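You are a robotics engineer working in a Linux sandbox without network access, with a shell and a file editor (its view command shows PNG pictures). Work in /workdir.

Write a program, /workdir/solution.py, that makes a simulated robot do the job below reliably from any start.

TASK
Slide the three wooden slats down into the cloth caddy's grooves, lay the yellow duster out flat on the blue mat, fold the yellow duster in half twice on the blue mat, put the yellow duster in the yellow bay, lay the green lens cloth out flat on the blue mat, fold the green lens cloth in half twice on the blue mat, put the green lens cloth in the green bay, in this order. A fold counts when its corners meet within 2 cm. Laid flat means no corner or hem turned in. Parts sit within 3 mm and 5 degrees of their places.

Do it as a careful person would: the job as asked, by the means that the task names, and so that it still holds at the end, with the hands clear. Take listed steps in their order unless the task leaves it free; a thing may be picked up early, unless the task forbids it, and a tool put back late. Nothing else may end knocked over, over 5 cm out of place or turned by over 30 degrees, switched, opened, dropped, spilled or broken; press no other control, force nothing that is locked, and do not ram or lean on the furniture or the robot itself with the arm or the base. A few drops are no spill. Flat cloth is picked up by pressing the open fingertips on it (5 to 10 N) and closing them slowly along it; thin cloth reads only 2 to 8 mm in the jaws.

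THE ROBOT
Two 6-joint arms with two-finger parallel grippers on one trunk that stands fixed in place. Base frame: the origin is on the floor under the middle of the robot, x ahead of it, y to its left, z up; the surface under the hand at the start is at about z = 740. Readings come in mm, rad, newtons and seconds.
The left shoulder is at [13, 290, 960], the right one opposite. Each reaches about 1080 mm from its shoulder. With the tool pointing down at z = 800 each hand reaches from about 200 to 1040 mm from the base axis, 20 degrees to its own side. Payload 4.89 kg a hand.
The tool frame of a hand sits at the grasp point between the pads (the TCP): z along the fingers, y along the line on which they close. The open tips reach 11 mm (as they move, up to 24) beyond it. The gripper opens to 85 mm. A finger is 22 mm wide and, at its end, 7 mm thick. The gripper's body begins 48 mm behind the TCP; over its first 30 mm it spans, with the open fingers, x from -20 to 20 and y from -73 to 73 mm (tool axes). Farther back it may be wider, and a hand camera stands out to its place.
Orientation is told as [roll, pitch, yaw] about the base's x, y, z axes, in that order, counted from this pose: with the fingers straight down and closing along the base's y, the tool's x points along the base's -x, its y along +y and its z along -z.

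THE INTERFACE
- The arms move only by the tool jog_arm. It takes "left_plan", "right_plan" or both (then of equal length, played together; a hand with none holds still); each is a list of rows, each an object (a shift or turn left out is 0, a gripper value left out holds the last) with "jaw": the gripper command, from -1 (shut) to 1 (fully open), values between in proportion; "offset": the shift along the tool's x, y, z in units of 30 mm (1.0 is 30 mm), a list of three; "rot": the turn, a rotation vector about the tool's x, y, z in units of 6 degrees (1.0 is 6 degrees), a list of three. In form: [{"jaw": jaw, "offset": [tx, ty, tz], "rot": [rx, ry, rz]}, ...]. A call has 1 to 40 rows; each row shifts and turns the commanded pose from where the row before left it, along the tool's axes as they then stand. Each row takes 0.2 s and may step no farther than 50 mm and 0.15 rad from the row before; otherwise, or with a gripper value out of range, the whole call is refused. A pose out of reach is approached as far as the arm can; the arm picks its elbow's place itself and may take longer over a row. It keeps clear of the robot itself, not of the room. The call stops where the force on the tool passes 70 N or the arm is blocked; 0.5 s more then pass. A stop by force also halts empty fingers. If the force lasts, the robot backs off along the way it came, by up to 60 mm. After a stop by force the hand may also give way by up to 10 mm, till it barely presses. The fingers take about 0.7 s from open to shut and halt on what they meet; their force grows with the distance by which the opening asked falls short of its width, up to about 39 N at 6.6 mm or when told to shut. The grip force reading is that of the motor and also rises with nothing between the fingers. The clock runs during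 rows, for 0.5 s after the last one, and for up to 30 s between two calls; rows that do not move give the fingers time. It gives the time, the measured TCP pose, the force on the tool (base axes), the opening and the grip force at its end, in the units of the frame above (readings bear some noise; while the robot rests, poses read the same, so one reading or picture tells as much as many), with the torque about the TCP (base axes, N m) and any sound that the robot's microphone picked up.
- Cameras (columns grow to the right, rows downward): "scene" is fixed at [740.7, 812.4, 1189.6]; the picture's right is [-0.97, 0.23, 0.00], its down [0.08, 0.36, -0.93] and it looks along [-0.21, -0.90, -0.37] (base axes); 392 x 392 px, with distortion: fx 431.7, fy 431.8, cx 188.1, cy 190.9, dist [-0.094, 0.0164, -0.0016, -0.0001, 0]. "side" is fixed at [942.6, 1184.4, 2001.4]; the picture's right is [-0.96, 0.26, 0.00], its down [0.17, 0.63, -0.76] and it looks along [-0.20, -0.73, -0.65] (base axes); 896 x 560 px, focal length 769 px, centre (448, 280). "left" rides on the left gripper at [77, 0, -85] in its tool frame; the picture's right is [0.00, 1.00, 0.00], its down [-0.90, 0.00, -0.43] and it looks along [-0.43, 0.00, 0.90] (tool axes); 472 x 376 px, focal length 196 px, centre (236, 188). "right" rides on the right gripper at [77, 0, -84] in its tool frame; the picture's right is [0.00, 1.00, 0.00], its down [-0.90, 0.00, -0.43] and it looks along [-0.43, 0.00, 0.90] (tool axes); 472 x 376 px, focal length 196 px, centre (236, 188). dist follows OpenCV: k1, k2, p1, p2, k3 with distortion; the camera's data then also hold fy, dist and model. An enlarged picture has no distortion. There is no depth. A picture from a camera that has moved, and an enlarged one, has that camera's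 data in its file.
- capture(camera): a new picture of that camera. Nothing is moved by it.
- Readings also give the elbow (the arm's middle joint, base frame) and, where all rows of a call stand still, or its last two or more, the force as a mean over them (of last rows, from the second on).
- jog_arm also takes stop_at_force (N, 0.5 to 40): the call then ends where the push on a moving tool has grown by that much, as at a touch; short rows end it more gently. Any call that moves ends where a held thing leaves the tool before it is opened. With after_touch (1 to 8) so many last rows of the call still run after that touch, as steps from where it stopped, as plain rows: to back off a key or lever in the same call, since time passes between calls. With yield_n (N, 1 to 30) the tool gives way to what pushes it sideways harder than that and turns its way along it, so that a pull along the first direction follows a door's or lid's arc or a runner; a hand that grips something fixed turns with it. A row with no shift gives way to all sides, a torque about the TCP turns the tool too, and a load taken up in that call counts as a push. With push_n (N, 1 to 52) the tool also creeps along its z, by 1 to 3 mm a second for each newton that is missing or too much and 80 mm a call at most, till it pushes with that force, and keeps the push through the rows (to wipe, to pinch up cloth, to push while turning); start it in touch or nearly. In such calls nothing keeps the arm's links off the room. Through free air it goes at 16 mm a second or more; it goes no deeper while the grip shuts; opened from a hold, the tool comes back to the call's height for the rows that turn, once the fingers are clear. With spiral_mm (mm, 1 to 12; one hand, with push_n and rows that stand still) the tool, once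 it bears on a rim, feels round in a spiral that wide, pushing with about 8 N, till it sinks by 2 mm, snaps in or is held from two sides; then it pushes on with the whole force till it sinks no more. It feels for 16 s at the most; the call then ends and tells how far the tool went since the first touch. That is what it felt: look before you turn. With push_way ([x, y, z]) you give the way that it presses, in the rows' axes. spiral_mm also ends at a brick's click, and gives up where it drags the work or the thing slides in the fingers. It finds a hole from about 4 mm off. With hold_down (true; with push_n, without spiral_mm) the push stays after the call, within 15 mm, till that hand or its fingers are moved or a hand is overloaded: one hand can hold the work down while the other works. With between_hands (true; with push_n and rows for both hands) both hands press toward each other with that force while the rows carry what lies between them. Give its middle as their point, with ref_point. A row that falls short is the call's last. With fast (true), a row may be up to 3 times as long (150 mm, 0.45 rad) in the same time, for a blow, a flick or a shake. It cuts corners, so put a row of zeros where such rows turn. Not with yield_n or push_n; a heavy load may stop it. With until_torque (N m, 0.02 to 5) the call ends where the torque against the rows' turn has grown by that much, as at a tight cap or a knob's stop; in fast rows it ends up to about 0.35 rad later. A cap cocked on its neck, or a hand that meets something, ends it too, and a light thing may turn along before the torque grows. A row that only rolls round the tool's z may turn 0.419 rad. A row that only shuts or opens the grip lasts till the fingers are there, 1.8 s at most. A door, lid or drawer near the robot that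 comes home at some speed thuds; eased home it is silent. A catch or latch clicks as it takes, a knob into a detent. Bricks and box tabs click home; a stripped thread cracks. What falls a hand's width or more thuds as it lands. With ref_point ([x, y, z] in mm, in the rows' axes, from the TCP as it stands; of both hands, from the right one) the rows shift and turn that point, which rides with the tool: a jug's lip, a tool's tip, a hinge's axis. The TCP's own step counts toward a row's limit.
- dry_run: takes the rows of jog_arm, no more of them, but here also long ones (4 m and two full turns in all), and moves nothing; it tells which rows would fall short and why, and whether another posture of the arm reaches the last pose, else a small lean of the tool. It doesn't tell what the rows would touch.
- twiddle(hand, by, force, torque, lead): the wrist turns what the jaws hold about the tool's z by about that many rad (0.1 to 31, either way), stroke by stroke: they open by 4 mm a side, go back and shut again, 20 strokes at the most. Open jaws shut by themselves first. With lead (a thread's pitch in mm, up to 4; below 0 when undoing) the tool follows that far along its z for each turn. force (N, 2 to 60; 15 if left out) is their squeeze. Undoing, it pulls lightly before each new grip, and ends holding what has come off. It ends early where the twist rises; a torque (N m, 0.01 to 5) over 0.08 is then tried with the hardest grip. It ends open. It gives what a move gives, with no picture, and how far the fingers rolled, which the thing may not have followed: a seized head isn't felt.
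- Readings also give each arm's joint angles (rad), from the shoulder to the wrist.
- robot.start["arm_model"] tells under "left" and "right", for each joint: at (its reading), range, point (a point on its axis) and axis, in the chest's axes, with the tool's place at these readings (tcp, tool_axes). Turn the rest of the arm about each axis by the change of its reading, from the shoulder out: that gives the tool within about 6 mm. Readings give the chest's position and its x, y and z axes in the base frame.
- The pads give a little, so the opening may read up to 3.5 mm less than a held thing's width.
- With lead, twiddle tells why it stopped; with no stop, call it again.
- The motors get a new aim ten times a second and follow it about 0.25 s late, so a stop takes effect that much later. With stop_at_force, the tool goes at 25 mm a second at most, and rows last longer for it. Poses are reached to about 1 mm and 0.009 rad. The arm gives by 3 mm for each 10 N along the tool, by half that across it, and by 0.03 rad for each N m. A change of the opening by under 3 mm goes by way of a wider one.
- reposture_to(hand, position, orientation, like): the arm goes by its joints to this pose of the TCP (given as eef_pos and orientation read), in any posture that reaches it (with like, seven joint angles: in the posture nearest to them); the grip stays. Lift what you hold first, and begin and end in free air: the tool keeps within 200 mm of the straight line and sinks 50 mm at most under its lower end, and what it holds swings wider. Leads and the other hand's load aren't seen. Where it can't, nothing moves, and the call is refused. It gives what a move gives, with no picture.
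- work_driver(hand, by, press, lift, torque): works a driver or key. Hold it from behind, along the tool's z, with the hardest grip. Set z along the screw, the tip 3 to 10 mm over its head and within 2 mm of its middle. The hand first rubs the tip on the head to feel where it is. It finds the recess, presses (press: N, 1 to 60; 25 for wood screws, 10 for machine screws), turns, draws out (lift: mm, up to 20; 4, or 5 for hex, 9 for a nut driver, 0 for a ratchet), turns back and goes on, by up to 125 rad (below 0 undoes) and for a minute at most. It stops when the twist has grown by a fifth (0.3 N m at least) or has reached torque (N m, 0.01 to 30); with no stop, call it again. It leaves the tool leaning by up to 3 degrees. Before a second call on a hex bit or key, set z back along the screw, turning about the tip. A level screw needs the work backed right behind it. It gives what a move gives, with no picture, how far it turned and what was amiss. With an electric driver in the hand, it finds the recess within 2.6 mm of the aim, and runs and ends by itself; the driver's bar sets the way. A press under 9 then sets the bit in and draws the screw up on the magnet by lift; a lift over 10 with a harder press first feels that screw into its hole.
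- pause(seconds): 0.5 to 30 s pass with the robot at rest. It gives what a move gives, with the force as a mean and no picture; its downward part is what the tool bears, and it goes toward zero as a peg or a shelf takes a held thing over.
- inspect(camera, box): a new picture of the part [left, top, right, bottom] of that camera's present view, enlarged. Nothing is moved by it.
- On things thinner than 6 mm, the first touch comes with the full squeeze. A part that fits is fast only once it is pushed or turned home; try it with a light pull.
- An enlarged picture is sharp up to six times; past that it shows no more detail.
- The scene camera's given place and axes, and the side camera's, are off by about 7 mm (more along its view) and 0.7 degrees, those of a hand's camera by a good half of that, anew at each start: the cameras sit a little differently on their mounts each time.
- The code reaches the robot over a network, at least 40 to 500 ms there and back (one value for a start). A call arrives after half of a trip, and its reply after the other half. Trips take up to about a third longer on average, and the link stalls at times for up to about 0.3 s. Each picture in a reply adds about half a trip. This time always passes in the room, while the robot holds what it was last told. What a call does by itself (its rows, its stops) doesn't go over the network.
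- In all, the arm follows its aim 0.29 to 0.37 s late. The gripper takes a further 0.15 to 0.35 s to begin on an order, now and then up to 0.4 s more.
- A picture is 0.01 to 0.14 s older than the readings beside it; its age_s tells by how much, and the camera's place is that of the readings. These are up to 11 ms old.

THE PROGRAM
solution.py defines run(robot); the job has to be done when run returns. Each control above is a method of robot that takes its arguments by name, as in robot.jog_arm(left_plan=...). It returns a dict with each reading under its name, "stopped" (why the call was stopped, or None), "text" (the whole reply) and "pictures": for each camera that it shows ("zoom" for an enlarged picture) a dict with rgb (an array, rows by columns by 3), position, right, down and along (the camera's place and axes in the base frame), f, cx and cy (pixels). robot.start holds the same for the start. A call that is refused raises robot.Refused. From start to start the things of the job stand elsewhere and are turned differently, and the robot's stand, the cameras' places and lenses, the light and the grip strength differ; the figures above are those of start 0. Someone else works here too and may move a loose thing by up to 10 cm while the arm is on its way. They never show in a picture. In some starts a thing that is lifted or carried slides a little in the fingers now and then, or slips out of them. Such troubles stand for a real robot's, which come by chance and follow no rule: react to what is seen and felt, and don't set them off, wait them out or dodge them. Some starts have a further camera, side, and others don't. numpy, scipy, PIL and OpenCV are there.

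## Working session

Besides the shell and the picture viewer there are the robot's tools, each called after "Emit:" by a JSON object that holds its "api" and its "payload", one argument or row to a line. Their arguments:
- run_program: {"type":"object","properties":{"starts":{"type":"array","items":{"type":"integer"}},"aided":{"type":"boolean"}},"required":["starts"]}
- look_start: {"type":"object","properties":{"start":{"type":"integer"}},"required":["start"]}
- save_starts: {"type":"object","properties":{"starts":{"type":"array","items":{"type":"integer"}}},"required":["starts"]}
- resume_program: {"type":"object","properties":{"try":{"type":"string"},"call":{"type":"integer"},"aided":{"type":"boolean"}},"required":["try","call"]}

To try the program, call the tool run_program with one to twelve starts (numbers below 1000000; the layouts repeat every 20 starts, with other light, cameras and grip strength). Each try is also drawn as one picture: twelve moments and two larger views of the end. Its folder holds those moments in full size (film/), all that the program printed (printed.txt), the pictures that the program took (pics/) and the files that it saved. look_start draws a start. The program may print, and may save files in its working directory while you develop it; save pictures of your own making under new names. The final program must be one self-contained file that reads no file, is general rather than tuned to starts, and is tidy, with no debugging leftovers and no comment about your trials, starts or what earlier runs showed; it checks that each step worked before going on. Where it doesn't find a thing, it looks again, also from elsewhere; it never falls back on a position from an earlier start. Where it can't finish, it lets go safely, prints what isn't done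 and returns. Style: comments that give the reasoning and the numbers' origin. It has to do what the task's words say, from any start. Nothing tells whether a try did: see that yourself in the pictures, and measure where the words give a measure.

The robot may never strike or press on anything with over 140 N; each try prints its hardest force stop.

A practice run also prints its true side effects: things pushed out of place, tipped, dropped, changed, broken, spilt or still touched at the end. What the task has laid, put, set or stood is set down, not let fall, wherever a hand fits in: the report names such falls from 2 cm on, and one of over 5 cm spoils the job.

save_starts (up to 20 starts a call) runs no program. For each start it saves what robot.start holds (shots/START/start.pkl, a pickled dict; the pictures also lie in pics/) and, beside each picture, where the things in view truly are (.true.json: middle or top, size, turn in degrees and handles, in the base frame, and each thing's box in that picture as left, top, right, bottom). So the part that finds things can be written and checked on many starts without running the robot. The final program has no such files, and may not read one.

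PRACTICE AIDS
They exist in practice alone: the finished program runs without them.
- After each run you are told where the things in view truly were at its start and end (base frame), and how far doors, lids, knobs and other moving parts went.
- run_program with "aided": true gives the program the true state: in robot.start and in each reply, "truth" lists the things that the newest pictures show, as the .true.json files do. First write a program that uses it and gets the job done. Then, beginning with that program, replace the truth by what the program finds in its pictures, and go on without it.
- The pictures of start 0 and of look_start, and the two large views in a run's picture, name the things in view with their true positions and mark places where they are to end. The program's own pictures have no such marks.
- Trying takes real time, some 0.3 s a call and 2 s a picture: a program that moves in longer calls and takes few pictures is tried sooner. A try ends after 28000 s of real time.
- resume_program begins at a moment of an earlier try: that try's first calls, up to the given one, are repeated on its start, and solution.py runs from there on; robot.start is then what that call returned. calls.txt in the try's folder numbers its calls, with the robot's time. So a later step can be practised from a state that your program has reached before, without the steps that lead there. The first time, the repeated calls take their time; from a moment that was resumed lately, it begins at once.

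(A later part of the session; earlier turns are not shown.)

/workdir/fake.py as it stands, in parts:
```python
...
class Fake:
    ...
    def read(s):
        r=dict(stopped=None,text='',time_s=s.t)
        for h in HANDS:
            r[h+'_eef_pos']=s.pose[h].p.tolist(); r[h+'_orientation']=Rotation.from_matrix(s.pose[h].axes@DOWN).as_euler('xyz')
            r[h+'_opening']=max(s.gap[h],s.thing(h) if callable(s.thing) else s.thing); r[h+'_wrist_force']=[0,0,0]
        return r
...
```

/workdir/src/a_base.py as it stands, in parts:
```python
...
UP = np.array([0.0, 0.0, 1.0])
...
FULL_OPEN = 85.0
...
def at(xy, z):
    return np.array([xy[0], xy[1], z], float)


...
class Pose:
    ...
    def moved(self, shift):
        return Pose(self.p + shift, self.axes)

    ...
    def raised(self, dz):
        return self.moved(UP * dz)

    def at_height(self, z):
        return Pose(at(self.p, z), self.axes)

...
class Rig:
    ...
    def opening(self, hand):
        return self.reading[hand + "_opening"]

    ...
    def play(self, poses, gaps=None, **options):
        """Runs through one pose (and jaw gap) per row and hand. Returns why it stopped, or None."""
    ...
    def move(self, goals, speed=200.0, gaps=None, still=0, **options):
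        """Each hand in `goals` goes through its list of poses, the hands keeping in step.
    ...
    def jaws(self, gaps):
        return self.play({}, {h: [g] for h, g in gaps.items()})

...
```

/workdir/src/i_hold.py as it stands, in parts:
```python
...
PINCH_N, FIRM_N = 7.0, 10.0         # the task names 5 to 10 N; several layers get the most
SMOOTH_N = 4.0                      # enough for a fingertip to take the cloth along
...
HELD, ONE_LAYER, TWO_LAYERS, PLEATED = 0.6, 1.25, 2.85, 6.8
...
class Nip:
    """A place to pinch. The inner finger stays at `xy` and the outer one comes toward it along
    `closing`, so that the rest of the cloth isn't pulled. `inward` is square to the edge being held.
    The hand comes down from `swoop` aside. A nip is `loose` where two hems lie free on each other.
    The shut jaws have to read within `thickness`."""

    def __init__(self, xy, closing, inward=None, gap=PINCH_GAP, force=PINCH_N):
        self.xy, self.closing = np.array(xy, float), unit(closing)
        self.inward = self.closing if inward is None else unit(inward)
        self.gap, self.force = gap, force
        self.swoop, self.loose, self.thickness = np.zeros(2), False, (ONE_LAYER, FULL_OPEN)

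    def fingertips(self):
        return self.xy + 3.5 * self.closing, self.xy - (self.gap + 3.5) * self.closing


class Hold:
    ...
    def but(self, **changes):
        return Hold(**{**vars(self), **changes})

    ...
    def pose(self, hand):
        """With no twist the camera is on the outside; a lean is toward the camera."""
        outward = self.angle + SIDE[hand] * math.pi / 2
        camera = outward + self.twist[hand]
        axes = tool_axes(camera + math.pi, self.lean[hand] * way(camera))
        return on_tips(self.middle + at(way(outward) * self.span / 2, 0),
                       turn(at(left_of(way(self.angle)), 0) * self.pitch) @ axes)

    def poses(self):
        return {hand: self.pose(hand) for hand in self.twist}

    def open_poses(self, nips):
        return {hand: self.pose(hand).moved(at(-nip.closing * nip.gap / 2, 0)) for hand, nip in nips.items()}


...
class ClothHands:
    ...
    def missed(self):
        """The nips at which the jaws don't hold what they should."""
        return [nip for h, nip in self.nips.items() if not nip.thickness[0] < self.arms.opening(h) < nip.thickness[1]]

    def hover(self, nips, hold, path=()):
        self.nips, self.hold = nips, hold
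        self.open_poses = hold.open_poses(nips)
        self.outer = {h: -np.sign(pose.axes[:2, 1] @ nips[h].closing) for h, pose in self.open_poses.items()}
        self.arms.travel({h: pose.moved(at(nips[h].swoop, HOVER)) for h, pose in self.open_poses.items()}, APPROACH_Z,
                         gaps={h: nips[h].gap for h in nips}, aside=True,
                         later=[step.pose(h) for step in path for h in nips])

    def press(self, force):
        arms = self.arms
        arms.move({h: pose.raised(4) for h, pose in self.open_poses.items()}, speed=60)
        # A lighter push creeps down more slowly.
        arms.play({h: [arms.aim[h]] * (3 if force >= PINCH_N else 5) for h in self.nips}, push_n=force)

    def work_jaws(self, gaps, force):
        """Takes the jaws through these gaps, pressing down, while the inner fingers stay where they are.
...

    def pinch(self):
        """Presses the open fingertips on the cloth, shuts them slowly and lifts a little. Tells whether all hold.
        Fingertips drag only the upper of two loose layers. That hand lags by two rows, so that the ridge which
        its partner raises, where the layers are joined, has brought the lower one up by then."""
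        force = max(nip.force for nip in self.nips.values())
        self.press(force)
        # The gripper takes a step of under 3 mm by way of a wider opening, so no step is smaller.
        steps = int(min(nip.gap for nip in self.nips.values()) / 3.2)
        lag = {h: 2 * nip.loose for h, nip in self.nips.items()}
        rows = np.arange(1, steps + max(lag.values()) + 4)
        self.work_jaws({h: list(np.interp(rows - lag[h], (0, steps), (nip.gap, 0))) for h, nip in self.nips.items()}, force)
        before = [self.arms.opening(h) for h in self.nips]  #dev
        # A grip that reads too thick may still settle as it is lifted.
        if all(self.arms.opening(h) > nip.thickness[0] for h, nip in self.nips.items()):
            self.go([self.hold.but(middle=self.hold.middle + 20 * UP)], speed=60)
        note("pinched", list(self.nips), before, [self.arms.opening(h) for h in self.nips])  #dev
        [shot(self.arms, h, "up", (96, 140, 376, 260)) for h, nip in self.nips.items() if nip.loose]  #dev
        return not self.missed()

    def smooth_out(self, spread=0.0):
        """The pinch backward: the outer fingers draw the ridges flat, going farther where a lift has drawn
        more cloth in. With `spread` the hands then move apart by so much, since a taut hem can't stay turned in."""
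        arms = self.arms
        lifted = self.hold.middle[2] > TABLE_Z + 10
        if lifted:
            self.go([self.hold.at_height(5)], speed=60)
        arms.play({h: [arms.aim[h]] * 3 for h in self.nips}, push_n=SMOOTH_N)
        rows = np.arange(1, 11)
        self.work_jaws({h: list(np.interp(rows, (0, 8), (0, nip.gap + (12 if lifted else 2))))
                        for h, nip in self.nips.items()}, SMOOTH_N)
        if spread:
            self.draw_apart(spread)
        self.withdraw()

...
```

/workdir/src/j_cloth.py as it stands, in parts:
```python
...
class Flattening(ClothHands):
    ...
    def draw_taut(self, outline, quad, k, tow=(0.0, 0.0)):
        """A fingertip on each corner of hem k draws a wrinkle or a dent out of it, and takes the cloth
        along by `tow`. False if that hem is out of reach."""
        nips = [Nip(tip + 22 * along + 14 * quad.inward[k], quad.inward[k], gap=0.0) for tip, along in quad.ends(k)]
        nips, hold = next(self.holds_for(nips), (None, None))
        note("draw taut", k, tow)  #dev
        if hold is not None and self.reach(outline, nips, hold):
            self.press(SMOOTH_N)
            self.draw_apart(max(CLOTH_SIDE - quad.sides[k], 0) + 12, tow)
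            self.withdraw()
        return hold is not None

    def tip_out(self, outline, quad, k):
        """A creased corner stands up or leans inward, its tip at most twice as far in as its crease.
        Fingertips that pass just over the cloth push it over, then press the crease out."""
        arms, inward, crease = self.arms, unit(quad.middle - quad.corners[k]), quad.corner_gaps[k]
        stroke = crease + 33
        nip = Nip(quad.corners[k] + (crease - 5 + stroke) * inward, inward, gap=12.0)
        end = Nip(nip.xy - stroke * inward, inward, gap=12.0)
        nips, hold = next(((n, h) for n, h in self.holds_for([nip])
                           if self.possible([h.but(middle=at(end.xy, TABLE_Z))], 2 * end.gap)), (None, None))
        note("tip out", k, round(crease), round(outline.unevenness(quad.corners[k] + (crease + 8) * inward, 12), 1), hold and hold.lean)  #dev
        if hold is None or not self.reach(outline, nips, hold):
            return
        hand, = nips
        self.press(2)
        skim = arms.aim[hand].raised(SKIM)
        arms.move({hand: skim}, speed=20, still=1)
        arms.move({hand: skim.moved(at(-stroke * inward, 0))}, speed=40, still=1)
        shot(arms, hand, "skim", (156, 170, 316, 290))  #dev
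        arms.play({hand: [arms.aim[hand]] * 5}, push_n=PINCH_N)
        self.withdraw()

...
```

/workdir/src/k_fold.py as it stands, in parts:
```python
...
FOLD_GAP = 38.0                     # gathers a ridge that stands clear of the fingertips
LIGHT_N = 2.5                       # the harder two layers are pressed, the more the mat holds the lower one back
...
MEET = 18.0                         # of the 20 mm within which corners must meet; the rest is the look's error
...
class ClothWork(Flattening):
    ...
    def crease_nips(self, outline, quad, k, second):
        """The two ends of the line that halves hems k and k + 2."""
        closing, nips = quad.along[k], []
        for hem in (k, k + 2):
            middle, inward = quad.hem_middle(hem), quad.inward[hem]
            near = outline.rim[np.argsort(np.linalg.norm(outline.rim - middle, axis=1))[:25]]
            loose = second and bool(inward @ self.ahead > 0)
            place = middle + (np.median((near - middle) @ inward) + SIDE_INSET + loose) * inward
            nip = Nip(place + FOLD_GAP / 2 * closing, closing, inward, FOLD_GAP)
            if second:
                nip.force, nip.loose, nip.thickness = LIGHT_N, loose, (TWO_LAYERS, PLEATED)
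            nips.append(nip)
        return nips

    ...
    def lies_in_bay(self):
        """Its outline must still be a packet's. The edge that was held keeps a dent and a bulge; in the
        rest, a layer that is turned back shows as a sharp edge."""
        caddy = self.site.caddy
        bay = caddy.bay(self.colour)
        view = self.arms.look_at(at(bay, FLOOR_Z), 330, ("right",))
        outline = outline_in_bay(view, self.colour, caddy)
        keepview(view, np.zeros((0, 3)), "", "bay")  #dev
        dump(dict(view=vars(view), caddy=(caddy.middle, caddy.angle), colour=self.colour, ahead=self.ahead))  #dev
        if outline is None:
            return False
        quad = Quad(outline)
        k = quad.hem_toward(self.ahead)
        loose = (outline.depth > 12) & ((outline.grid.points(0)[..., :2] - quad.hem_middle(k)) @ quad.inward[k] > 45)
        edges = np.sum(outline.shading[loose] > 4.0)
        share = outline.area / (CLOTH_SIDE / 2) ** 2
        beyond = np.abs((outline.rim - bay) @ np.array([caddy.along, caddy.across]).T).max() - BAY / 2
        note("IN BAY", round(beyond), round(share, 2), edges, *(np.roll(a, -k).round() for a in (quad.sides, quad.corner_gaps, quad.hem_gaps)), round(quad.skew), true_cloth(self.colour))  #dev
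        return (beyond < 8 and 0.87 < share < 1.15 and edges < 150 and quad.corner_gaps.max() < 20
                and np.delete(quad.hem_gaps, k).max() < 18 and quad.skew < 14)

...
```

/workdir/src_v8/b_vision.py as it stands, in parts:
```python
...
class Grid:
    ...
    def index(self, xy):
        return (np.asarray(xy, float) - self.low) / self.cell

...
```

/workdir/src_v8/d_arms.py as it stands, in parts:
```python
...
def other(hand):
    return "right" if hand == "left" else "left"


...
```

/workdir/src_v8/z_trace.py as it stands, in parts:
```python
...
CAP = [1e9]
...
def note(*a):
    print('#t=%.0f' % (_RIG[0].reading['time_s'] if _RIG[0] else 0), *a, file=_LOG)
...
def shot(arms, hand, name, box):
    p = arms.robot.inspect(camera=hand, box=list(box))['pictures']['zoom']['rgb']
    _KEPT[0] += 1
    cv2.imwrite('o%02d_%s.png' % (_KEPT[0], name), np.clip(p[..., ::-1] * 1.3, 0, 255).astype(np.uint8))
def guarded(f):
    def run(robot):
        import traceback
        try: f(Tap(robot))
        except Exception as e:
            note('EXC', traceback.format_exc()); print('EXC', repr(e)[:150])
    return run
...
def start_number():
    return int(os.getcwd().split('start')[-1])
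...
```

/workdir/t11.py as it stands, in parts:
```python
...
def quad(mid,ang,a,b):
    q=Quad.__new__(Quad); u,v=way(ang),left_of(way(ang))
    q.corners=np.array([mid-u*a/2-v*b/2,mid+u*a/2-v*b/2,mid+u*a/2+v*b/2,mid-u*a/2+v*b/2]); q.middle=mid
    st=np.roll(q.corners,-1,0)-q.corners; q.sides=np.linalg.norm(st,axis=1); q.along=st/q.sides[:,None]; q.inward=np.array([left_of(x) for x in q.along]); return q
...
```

View /workdir/v/m.png

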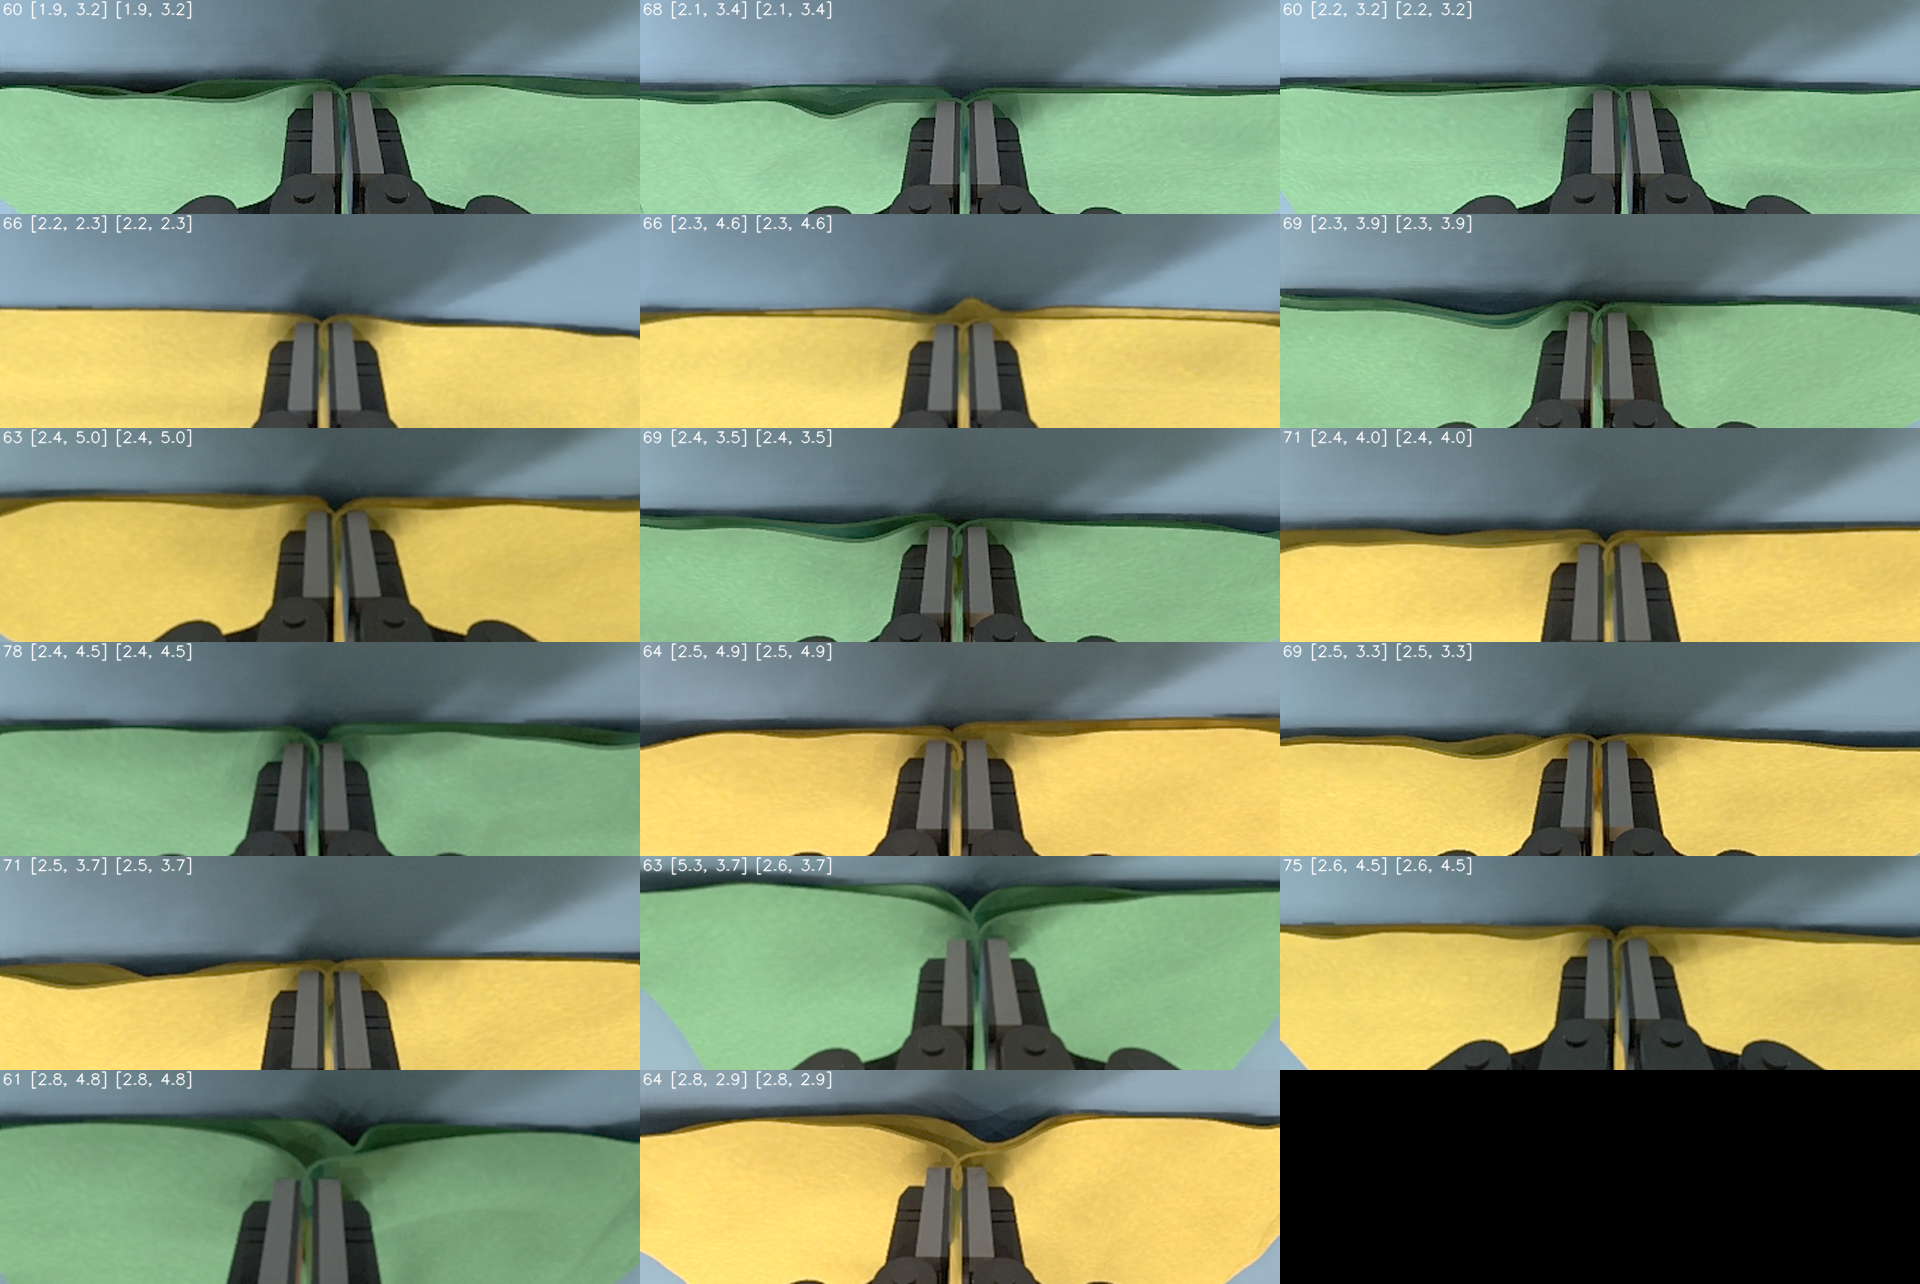

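```bash
cd /workdir; cat > solution.py <<'E'
import time
def run(robot):
    print("begin", time.strftime("%H:%M:%S"))
    robot.pause(seconds=8)
    print("end", time.strftime("%H:%M:%S"))
E
for s in 60 63 64 66 68 69 71 75; do echo == $s; grep -m1 -B4 -A2 " fold True" <(grep "^#" runs/038_start$s/log.txt) | grep -E "fold |pinched" | cut -c1-200; done; for s in 42 49 50 53 58 59; do echo == $s; grep -m1 -B5 -A2 " fold True" <(grep "^#" runs/037_start$s/log.txt) | grep -E "fold |pinched" | cut -c1-200; done; head -5 runs/038_start60/calls.txt
```

```text
== 60
#t=239 fold False 38 0.025312417115731733 {'right': 0.010521406910261488, 'left': 0.010521406910261488} {'right': 0.0, 'left': 0.0} -0.7 [-0.8  0.6]
#t=252 pinched ['right', 'left'] [2.5, 1.9] [2.5, 1.9]
#t=269 fold True 38 0.8745909296530066 {'right': 5.38676381278691e-08, 'left': 5.38676381278691e-08} {'right': 0.3, 'left': 0.17} 0.0 [-1. -0.]
#t=284 pinched ['right', 'left'] [4.0, 4.7] [4.0, 4.7]
== 63
#t=252 fold False 38 0.04609936755531452 {'right': -0.017340871203887387, 'left': -0.017340871203887387} {'right': 0.0, 'left': 0.0} -0.7 [-0.8  0.6]
#t=265 pinched ['right', 'left'] [2.5, 2.2] [2.5, 2.2]
#t=281 fold True 38 0.8791978480891789 {'right': -0.012534775557085043, 'left': -0.012534775557085043} {'right': 0.3, 'left': 0.17} 0.0 [-1. -0.]
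#t=295 pinched ['right', 'left'] [2.4, 5.0] [2.4, 5.0]
== 64
#t=338 fold False 38 0.0357468983629321 {'right': 0.02807365323730271, 'left': 0.02807365323730271} {'right': 0.0, 'left': 0.0} -0.7 [-0.8  0.6]
#t=352 pinched ['right', 'left'] [2.5, 2.5] [2.5, 2.5]
#t=369 fold True 38 0.8865753809728556 {'right': -0.019599312395893742, 'left': -0.019599312395893742} {'right': 0.3, 'left': 0.17} 0.0 [-1. -0.]
#t=383 pinched ['right', 'left'] [2.5, 4.9] [2.5, 4.9]
== 66
#t=346 fold False 38 0.08841689498416283 {'right': 0.020925626121454766, 'left': 0.020925626121454766} {'right': 0.0, 'left': 0.0} -0.7 [-0.8  0.6]
#t=359 pinched ['right', 'left'] [2.4, 2.8] [2.4, 2.8]
#t=375 fold True 38 0.8854156119702861 {'right': -0.01860101916437662, 'left': -0.01860101916437662} {'right': 0.3, 'left': 0.17} 0.0 [-1. -0.]
#t=388 pinched ['right', 'left'] [2.3, 4.6] [2.3, 4.6]
== 68
#t=235 fold False 38 -0.38016971415588285 {'right': 0.0055241247290891415, 'left': 0.0055241247290891415} {'right': 0.0, 'left': 0.0} -0.7 [-0.8  0.6]
#t=250 pinched ['right', 'left'] [3.4, 3.2] [2.5, 2.8]
#t=267 fold True 38 0.8862925926353817 {'right': -0.01239705724645157, 'left': -0.01239705724645157} {'right': 0.3, 'left': 0.17} 0.0 [-1. -0.]
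#t=283 pinched ['right', 'left'] [4.8, 5.2] [4.3, 5.2]
== 69
#t=389 fold False 38 0.027060997370567996 {'right': -0.00552646116155131, 'left': -0.00552646116155131} {'right': 0.0, 'left': 0.0} -0.7 [-0.8  0.6]
#t=401 pinched ['right', 'left'] [2.4, 2.5] [2.4, 2.5]
#t=417 fold True 38 0.8476882695706793 {'right': 0.024824615684985174, 'left': 0.024824615684985174} {'right': 0.3, 'left': 0.17} 0.0 [-1. -0.]
#t=430 pinched ['right', 'left'] [2.5, 3.3] [2.5, 3.3]
== 71
#t=434 fold False 38 -0.35684238748875696 {'right': -0.01609330191552405, 'left': -0.01609330191552405} {'right': 0.0, 'left': 0.0} -0.7 [-0.8  0.6]
#t=449 pinched ['right', 'left'] [2.4, 3.6] [2.4, 2.6]
#t=466 fold True 38 0.8798451859940783 {'right': -0.012579380593098044, 'left': -0.012579380593098044} {'right': 0.3, 'left': 0.17} 0.0 [-1. -0.]
#t=480 pinched ['right', 'left'] [2.5, 3.7] [2.5, 3.7]
== 75
#t=462 fold False 38 -0.09859856974965897 {'right': 1.1272839151033054e-07, 'left': 1.1272839151033054e-07} {'right': 0.0, 'left': 0.0} -0.7 [-0.8  0.6]
#t=477 pinched ['right', 'left'] [2.8, 2.9] [2.8, 2.9]
#t=494 fold True 38 0.8685530543011648 {'right': 3.9517272210076726e-07, 'left': 3.9517272210076726e-07} {'right': 0.3, 'left': 0.17} 0.0 [-1. -0.]
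#t=509 pinched ['right', 'left'] [2.6, 4.5] [2.6, 4.5]
== 42
#t=327 fold False 38 0.03732885198857128 {'right': 0.010503448735249776, 'left': 0.010503448735249776} {'right': 0.0, 'left': 0.0} -0.7 [-0.8  0.6]
#t=339 pinched ['right', 'left'] [2.1, 2.0] [2.1, 2.0]
#t=355 fold True 38 0.883688603173356 {'right': 0.007562274377565847, 'left': 0.007562274377565847} {'right': 0.3, 'left': 0.17} 0.0 [-1. -0.]
#t=368 pinched ['right', 'left'] [2.1, 1.8] [2.1, 1.8]
== 49
#t=385 fold False 38 -0.7016115936367817 {'right': 0.004986761194498257, 'left': 0.004986761194498257} {'right': 0.0, 'left': 0.0} -0.7 [-0.8  0.6]
#t=399 pinched ['right', 'left'] [2.5, 2.5] [2.5, 2.5]
#t=415 fold True 38 0.875829882669664 {'right': -0.006292205564815134, 'left': -0.006292205564815134} {'right': 0.3, 'left': 0.17} 0.0 [-1. -0.]
#t=428 pinched ['right', 'left'] [2.6, 3.2] [2.6, 3.2]
== 50
#t=209 fold False 38 -0.35965152942861156 {'right': -0.033809313009043995, 'left': -0.033809313009043995} {'right': 0.0, 'left': 0.0} -0.7 [-0.8  0.6]
#t=223 pinched ['right', 'left'] [2.5, 2.3] [2.5, 2.3]
#t=239 fold True 38 0.8839291214038996 {'right': -0.012484885401798484, 'left': -0.012484885401798484} {'right': 0.3, 'left': 0.17} 0.0 [-1. -0.]
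#t=255 pinched ['right', 'left'] [2.9, 4.3] [2.4, 4.3]
== 53
#t=270 fold False 38 0.02985501058743889 {'right': -0.011036412071580015, 'left': -0.011036412071580015} {'right': 0.0, 'left': 0.0} -0.7 [-0.8  0.6]
#t=282 pinched ['right', 'left'] [2.5, 2.5] [2.5, 2.5]
#t=297 fold True 38 0.8745976296545237 {'right': -0.012331218419821433, 'left': -0.012331218419821433} {'right': 0.3, 'left': 0.17} 0.0 [-1. -0.]
#t=309 pinched ['right', 'left'] [2.8, 3.9] [2.8, 3.9]
== 58
#t=227 fold False 38 0.43361684724603666 {'right': 0.005037986733303246, 'left': 0.005037986733303246} {'right': 0.0, 'left': 0.0} -0.7 [-0.8  0.6]
#t=241 pinched ['right', 'left'] [2.3, 2.3] [2.3, 2.3]
#t=259 fold True 38 0.8795530268149969 {'right': 0.004906896248385806, 'left': 0.004906896248385806} {'right': 0.3, 'left': 0.17} 0.0 [-1. -0.]
#t=273 pinched ['right', 'left'] [2.8, 2.3] [2.8, 2.3]
== 59
#t=322 fold False 38 -0.01827424752555551 {'right': 0.0005045790462072652, 'left': 0.0005045790462072652} {'right': 0.0, 'left': 0.0} -0.7 [-0.8  0.6]
#t=335 pinched ['right', 'left'] [2.5, 2.9] [2.5, 2.9]
#t=351 fold True 38 0.8568730187722804 {'right': 0.018673730129083355, 'left': 0.018673730129083355} {'right': 0.3, 'left': 0.17} 0.0 [-1. -0.]
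#t=365 pinched ['right', 'left'] [2.6, 5.6] [2.6, 5.6]
1 2.5 s jog_arm
2 2.6 s capture
3 2.9 s capture
4 5.6 s jog_arm
5 5.9 s capture
```

Emit:
{"api": "resume_program", "payload": {
  "try": "038_start63",
  "call": 12,
  "aided": true
}}

```text
start 63: the program ran to its end; ended at 29 s after 1 calls; force stops 0; side effects: none; picture: runs/039_start63/film.png
truly, at the start (base frame, mm): cloth caddy middle [460.0, -223.0, 760.0], turned -89.0 degrees; caddy slat middle [342.0, 32.0, 763.0], turned 82.0 degrees; caddy slat middle [452.0, 9.0, 763.0], turned -101.0 degrees; caddy slat middle [613.0, -10.0, 763.0], turned -82.0 degrees; yellow duster middle [404.0, 213.0, 754.0]; blue mat top [520.0, 50.0, 740.0], turned 90.0 degrees; yellow bay top [366.0, -225.0, 744.0], turned 1.0 degrees; green lens cloth middle [442.0, -487.0, 756.0]; green bay top [554.0, -222.0, 744.0], turned 1.0 degrees
truly, at the end (base frame, mm): cloth caddy middle [460.0, -223.0, 760.0], turned -89.0 degrees; caddy slat middle [342.0, 32.0, 763.0], turned 82.0 degrees; caddy slat middle [452.0, 9.0, 763.0], turned -101.0 degrees; caddy slat middle [613.0, -10.0, 763.0], turned -82.0 degrees; yellow duster middle [404.0, 213.0, 754.0]; blue mat top [520.0, 50.0, 740.0], turned 90.0 degrees; yellow bay top [366.0, -225.0, 744.0], turned 1.0 degrees; green lens cloth middle [442.0, -487.0, 756.0]; green bay top [554.0, -222.0, 744.0], turned 1.0 degrees; red t-shirt middle [606.0, 531.0, 774.0]
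begin 16:08:42
end 16:08:47
```

Emit:
{"api": "resume_program", "payload": {
  "try": "038_start64",
  "call": 12,
  "aided": true
}}

```text
start 64: the program ran to its end; ended at 30 s after 1 calls; force stops 0; side effects: none; picture: runs/040_start64/film.png
truly, at the start (base frame, mm): cloth caddy middle [426.0, -172.0, 760.0], turned -91.0 degrees; caddy slat middle [611.0, 12.0, 763.0], turned 10.0 degrees; caddy slat middle [298.0, 120.0, 763.0], turned 83.0 degrees; caddy slat middle [531.0, 108.0, 763.0], turned 174.0 degrees; yellow duster middle [354.0, 266.0, 755.0]; blue mat top [470.0, 100.0, 740.0], turned 90.0 degrees; yellow bay top [332.0, -170.0, 744.0], turned -1.0 degrees; green lens cloth middle [392.0, -437.0, 756.0]; green bay top [520.0, -173.0, 744.0], turned -1.0 degrees
truly, at the end (base frame, mm): cloth caddy middle [426.0, -172.0, 760.0], turned -91.0 degrees; caddy slat middle [611.0, 12.0, 763.0], turned 10.0 degrees; caddy slat middle [298.0, 120.0, 763.0], turned 83.0 degrees; caddy slat middle [531.0, 108.0, 763.0], turned 174.0 degrees; yellow duster middle [354.0, 266.0, 755.0]; blue mat top [470.0, 100.0, 740.0], turned 90.0 degrees; yellow bay top [332.0, -170.0, 744.0], turned -1.0 degrees; green lens cloth middle [392.0, -437.0, 756.0]; green bay top [520.0, -173.0, 744.0], turned -1.0 degrees; red t-shirt middle [556.0, 581.0, 774.0]
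begin 16:09:53
end 16:10:00
```

```bash
cd /workdir; cp -r src src_v9; python3 - <<'E'
def sub(f,a,b):
    s=open(f).read(); assert s.count(a)==1,(f,a,s.count(a)); open(f,'w').write(s.replace(a,b))
f='src/i_hold.py'
sub(f,'''    """A place to pinch. The inner finger stays at `xy` and the outer one comes toward it along
    `closing`, so that the rest of the cloth isn't pulled. `inward` is square to the edge being held.
    The hand comes down from `swoop` aside. A nip is `loose` where two hems lie free on each other.
    The shut jaws have to read within `thickness`."""
''','''    """A place to pinch. If it is `one_sided`, the inner finger stays at `xy` and the outer one comes
    toward it along `closing`, so that the rest of the cloth isn't pulled. `inward` is square to the edge
    being held. The hand comes down from `swoop` aside. A nip is `loose` where two hems lie free on each
    other. The shut jaws have to read within `thickness`."""
''')
sub(f,'''        self.swoop, self.loose, self.thickness = np.zeros(2), False, (ONE_LAYER, FULL_OPEN)

    def fingertips(self):
        return self.xy + 3.5 * self.closing, self.xy - (self.gap + 3.5) * self.closing
''','''        self.one_sided, self.loose = True, False
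        self.swoop, self.thickness = np.zeros(2), (ONE_LAYER, FULL_OPEN)

    def open_shift(self):
        return -self.closing * self.gap / 2 * self.one_sided

    def fingertips(self):
        return [self.xy + self.open_shift() + side * (self.gap / 2 + 3.5) * self.closing for side in (1, -1)]
''')
sub(f,"moved(at(-nip.closing * nip.gap / 2, 0))","moved(at(nip.open_shift(), 0))")
sub(f,"self.outer = {h: -np.sign(pose.axes[:2, 1] @ nips[h].closing) for","self.outer = {h: np.sign(pose.axes[:2, 1] @ nips[h].open_shift()) for")
sub(f,'''    def press(self, force):
        arms = self.arms
        arms.move({h: pose.raised(4) for h, pose in self.open_poses.items()}, speed=60)
        # A lighter push creeps down more slowly.
        arms.play({h: [arms.aim[h]] * (3 if force >= PINCH_N else 5) for h in self.nips}, push_n=force)
''','''    def press(self, hands, force):
        arms = self.arms
        arms.move({h: self.open_poses[h].raised(4) for h in hands}, speed=60)
        # A lighter push creeps down more slowly.
        arms.play({h: [arms.aim[h]] * (3 if force >= PINCH_N else 5) for h in hands}, push_n=force)
''')
s=open(f).read()
a=s.index("    def pinch(self):"); b=s.index("    def smooth_out(")
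s=s[:a]+'''    def gather(self, hands):
        """Presses the open fingertips on the cloth and shuts them slowly."""
        nips = {h: self.nips[h] for h in hands}
        force = max(nip.force for nip in nips.values())
        [shot(self.arms, h, "ridge", (96, 120, 376, 260)) for h, nip in nips.items() if nip.loose]  #dev
        self.press(hands, force)
        [shot(self.arms, h, "press", (96, 120, 376, 260)) for h, nip in nips.items() if nip.loose]  #dev
        # The gripper takes a step of under 3 mm by way of a wider opening, so no step is smaller.
        steps = int(min(nip.gap for nip in nips.values()) / 3.2)
        rows = np.arange(1, steps + 4)
        self.work_jaws({h: list(np.interp(rows, (0, steps), (nip.gap, 0))) for h, nip in nips.items()}, force)

    def pinch(self):
        """Gathers the cloth at the nips and lifts it a little. Tells whether all hold. Fingertips drag only
        the upper of two loose layers. So that hand waits till its partner, where the layers are joined,
        has raised a ridge across both, and comes down astride it."""
        arms, lifted = self.arms, self.hold.but(middle=self.hold.middle + 20 * UP)
        late = [h for h, nip in self.nips.items() if nip.loose]
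        self.gather([h for h in self.nips if h not in late])
        for hand in late:
            arms.move({other(hand): ridge_pose(self.hold, other(hand), 0)}, speed=60)
            self.gather([hand])
            if arms.opening(hand) < TWO_LAYERS < arms.opening(other(hand)):
                note("REGRIP", arms.opening(hand))  #dev
                arms.move({hand: lifted.pose(hand), other(hand): ridge_pose(self.hold, other(hand), 1)}, speed=60)
                shot(self.arms, hand, "toponly", (96, 120, 376, 260))  #dev
                arms.jaws({hand: self.nips[hand].gap})
                self.gather([hand])
        before = [arms.opening(h) for h in self.nips]  #dev
        # A grip that reads too thick may still settle as it is lifted.
        if late or all(arms.opening(h) > nip.thickness[0] for h, nip in self.nips.items()):
            arms.move(lifted.poses(), speed=60)
            self.hold = lifted
        note("pinched", list(self.nips), before, [self.arms.opening(h) for h in self.nips])  #dev
        [shot(self.arms, h, "up", (96, 120, 376, 260)) for h, nip in self.nips.items() if nip.loose]  #dev
        return not self.missed()

'''+s[b:]
open(f,'w').write(s)
sub('src/j_cloth.py',"self.press(SMOOTH_N)","self.press(nips, SMOOTH_N)")
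sub('src/j_cloth.py',"self.press(2)","self.press(nips, 2)")
sub('src/k_fold.py','''            nip = Nip(place + FOLD_GAP / 2 * closing, closing, inward, FOLD_GAP)
            if second:
                nip.force, nip.loose, nip.thickness = LIGHT_N, loose, (TWO_LAYERS, PLEATED)
''','''            nip = Nip(place, closing, inward, FOLD_GAP)
            if second:
                nip.force, nip.thickness = SMOOTH_N if loose else PINCH_N, (TWO_LAYERS, PLEATED)
                nip.one_sided, nip.loose = False, loose
            nip.xy -= nip.open_shift()
''')
sub('src/k_fold.py',"edges < 150 and quad.corner_gaps.max() < 20","edges < 150 and quad.corner_gaps.max() < MEET")
sub('src/k_fold.py',"np.delete(quad.hem_gaps, k).max() < 18","np.delete(quad.hem_gaps, k).max() < 16")
E
cat > src/exp25.py <<'E'
VARIANTS = [(15, 0.0), (30, 0.0), (15, 0.2)]
def ridge_pose(hold, hand, again):
    try: n = start_number()
    except Exception: n = 2
    height, tilt = VARIANTS[n % 3]
    if again: height, tilt = max(height, 25), 0.2
    note('RIDGE', height, tilt)
    lean = dict(hold.lean); lean[hand] += tilt * math.cos(hold.twist[hand])
    return hold.but(lean=lean).at_height(height).pose(hand)
_run = run
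def run(robot):
    CAP[0] = 760
    _run(robot)
run = guarded(run)
E
./mk.sh exp25; for n in 0; do timeout 250 python3 fake.py $n 2>&1 | tail -4; done; grep -n "def tool_axes" -A8 src/a_base.py; grep -n "def on_tips" -A8 src/*.py | head -12
```

```text
unused globals ['GO_ON', 'LIGHT_N']
unknown attrs ['hand']
unused attrs ['above', 'apply', 'loss', 'misfit', 'mix', 'nips_at', 'offer', 'outlines', 'placed', 'wood_within']
2430 lines; longest 192
  122 s: flat, with sides of 272 to 272 mm
  147 s: fold 1 has its corners 8 mm apart
  181 s: fold 2 has its corners 7 mm apart
0 3 ok t=213 looks 0 28 12
65:def tool_axes(yaw=0.0, lean=(0.0, 0.0)):
66-    """Fingers down, turned by yaw; the wrist then leans over toward `lean`
67-    (a level vector whose length is the angle)."""
68-    return turn([-lean[1], lean[0], 0.0]) @ turn([0.0, 0.0, yaw]) @ DOWN
69-
70-
71-def tip_length(opening):
72-    """How far the fingertips reach beyond the TCP: they swing on an arc, from
73-    11 mm when open to 24 mm when shut (the robot's description)."""
src/a_base.py:83:def on_tips(point, axes):
src/a_base.py-84-    """The pose in which the shut fingertips rest at `point`; leaning, they stand on a corner."""
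src/a_base.py-85-    return Pose(point + UP * (HALF_FINGER * abs(axes[2, 0]) + 7 * abs(axes[2, 1])) - SHUT_TIP * axes[:, 2], axes)
src/a_base.py-86-
src/a_base.py-87-
src/a_base.py-88-class Pose:
src/a_base.py-89-    def __init__(self, p, axes):
src/a_base.py-90-        self.p = np.array(p, float)
src/a_base.py-91-        self.axes = np.array(axes, float)
```

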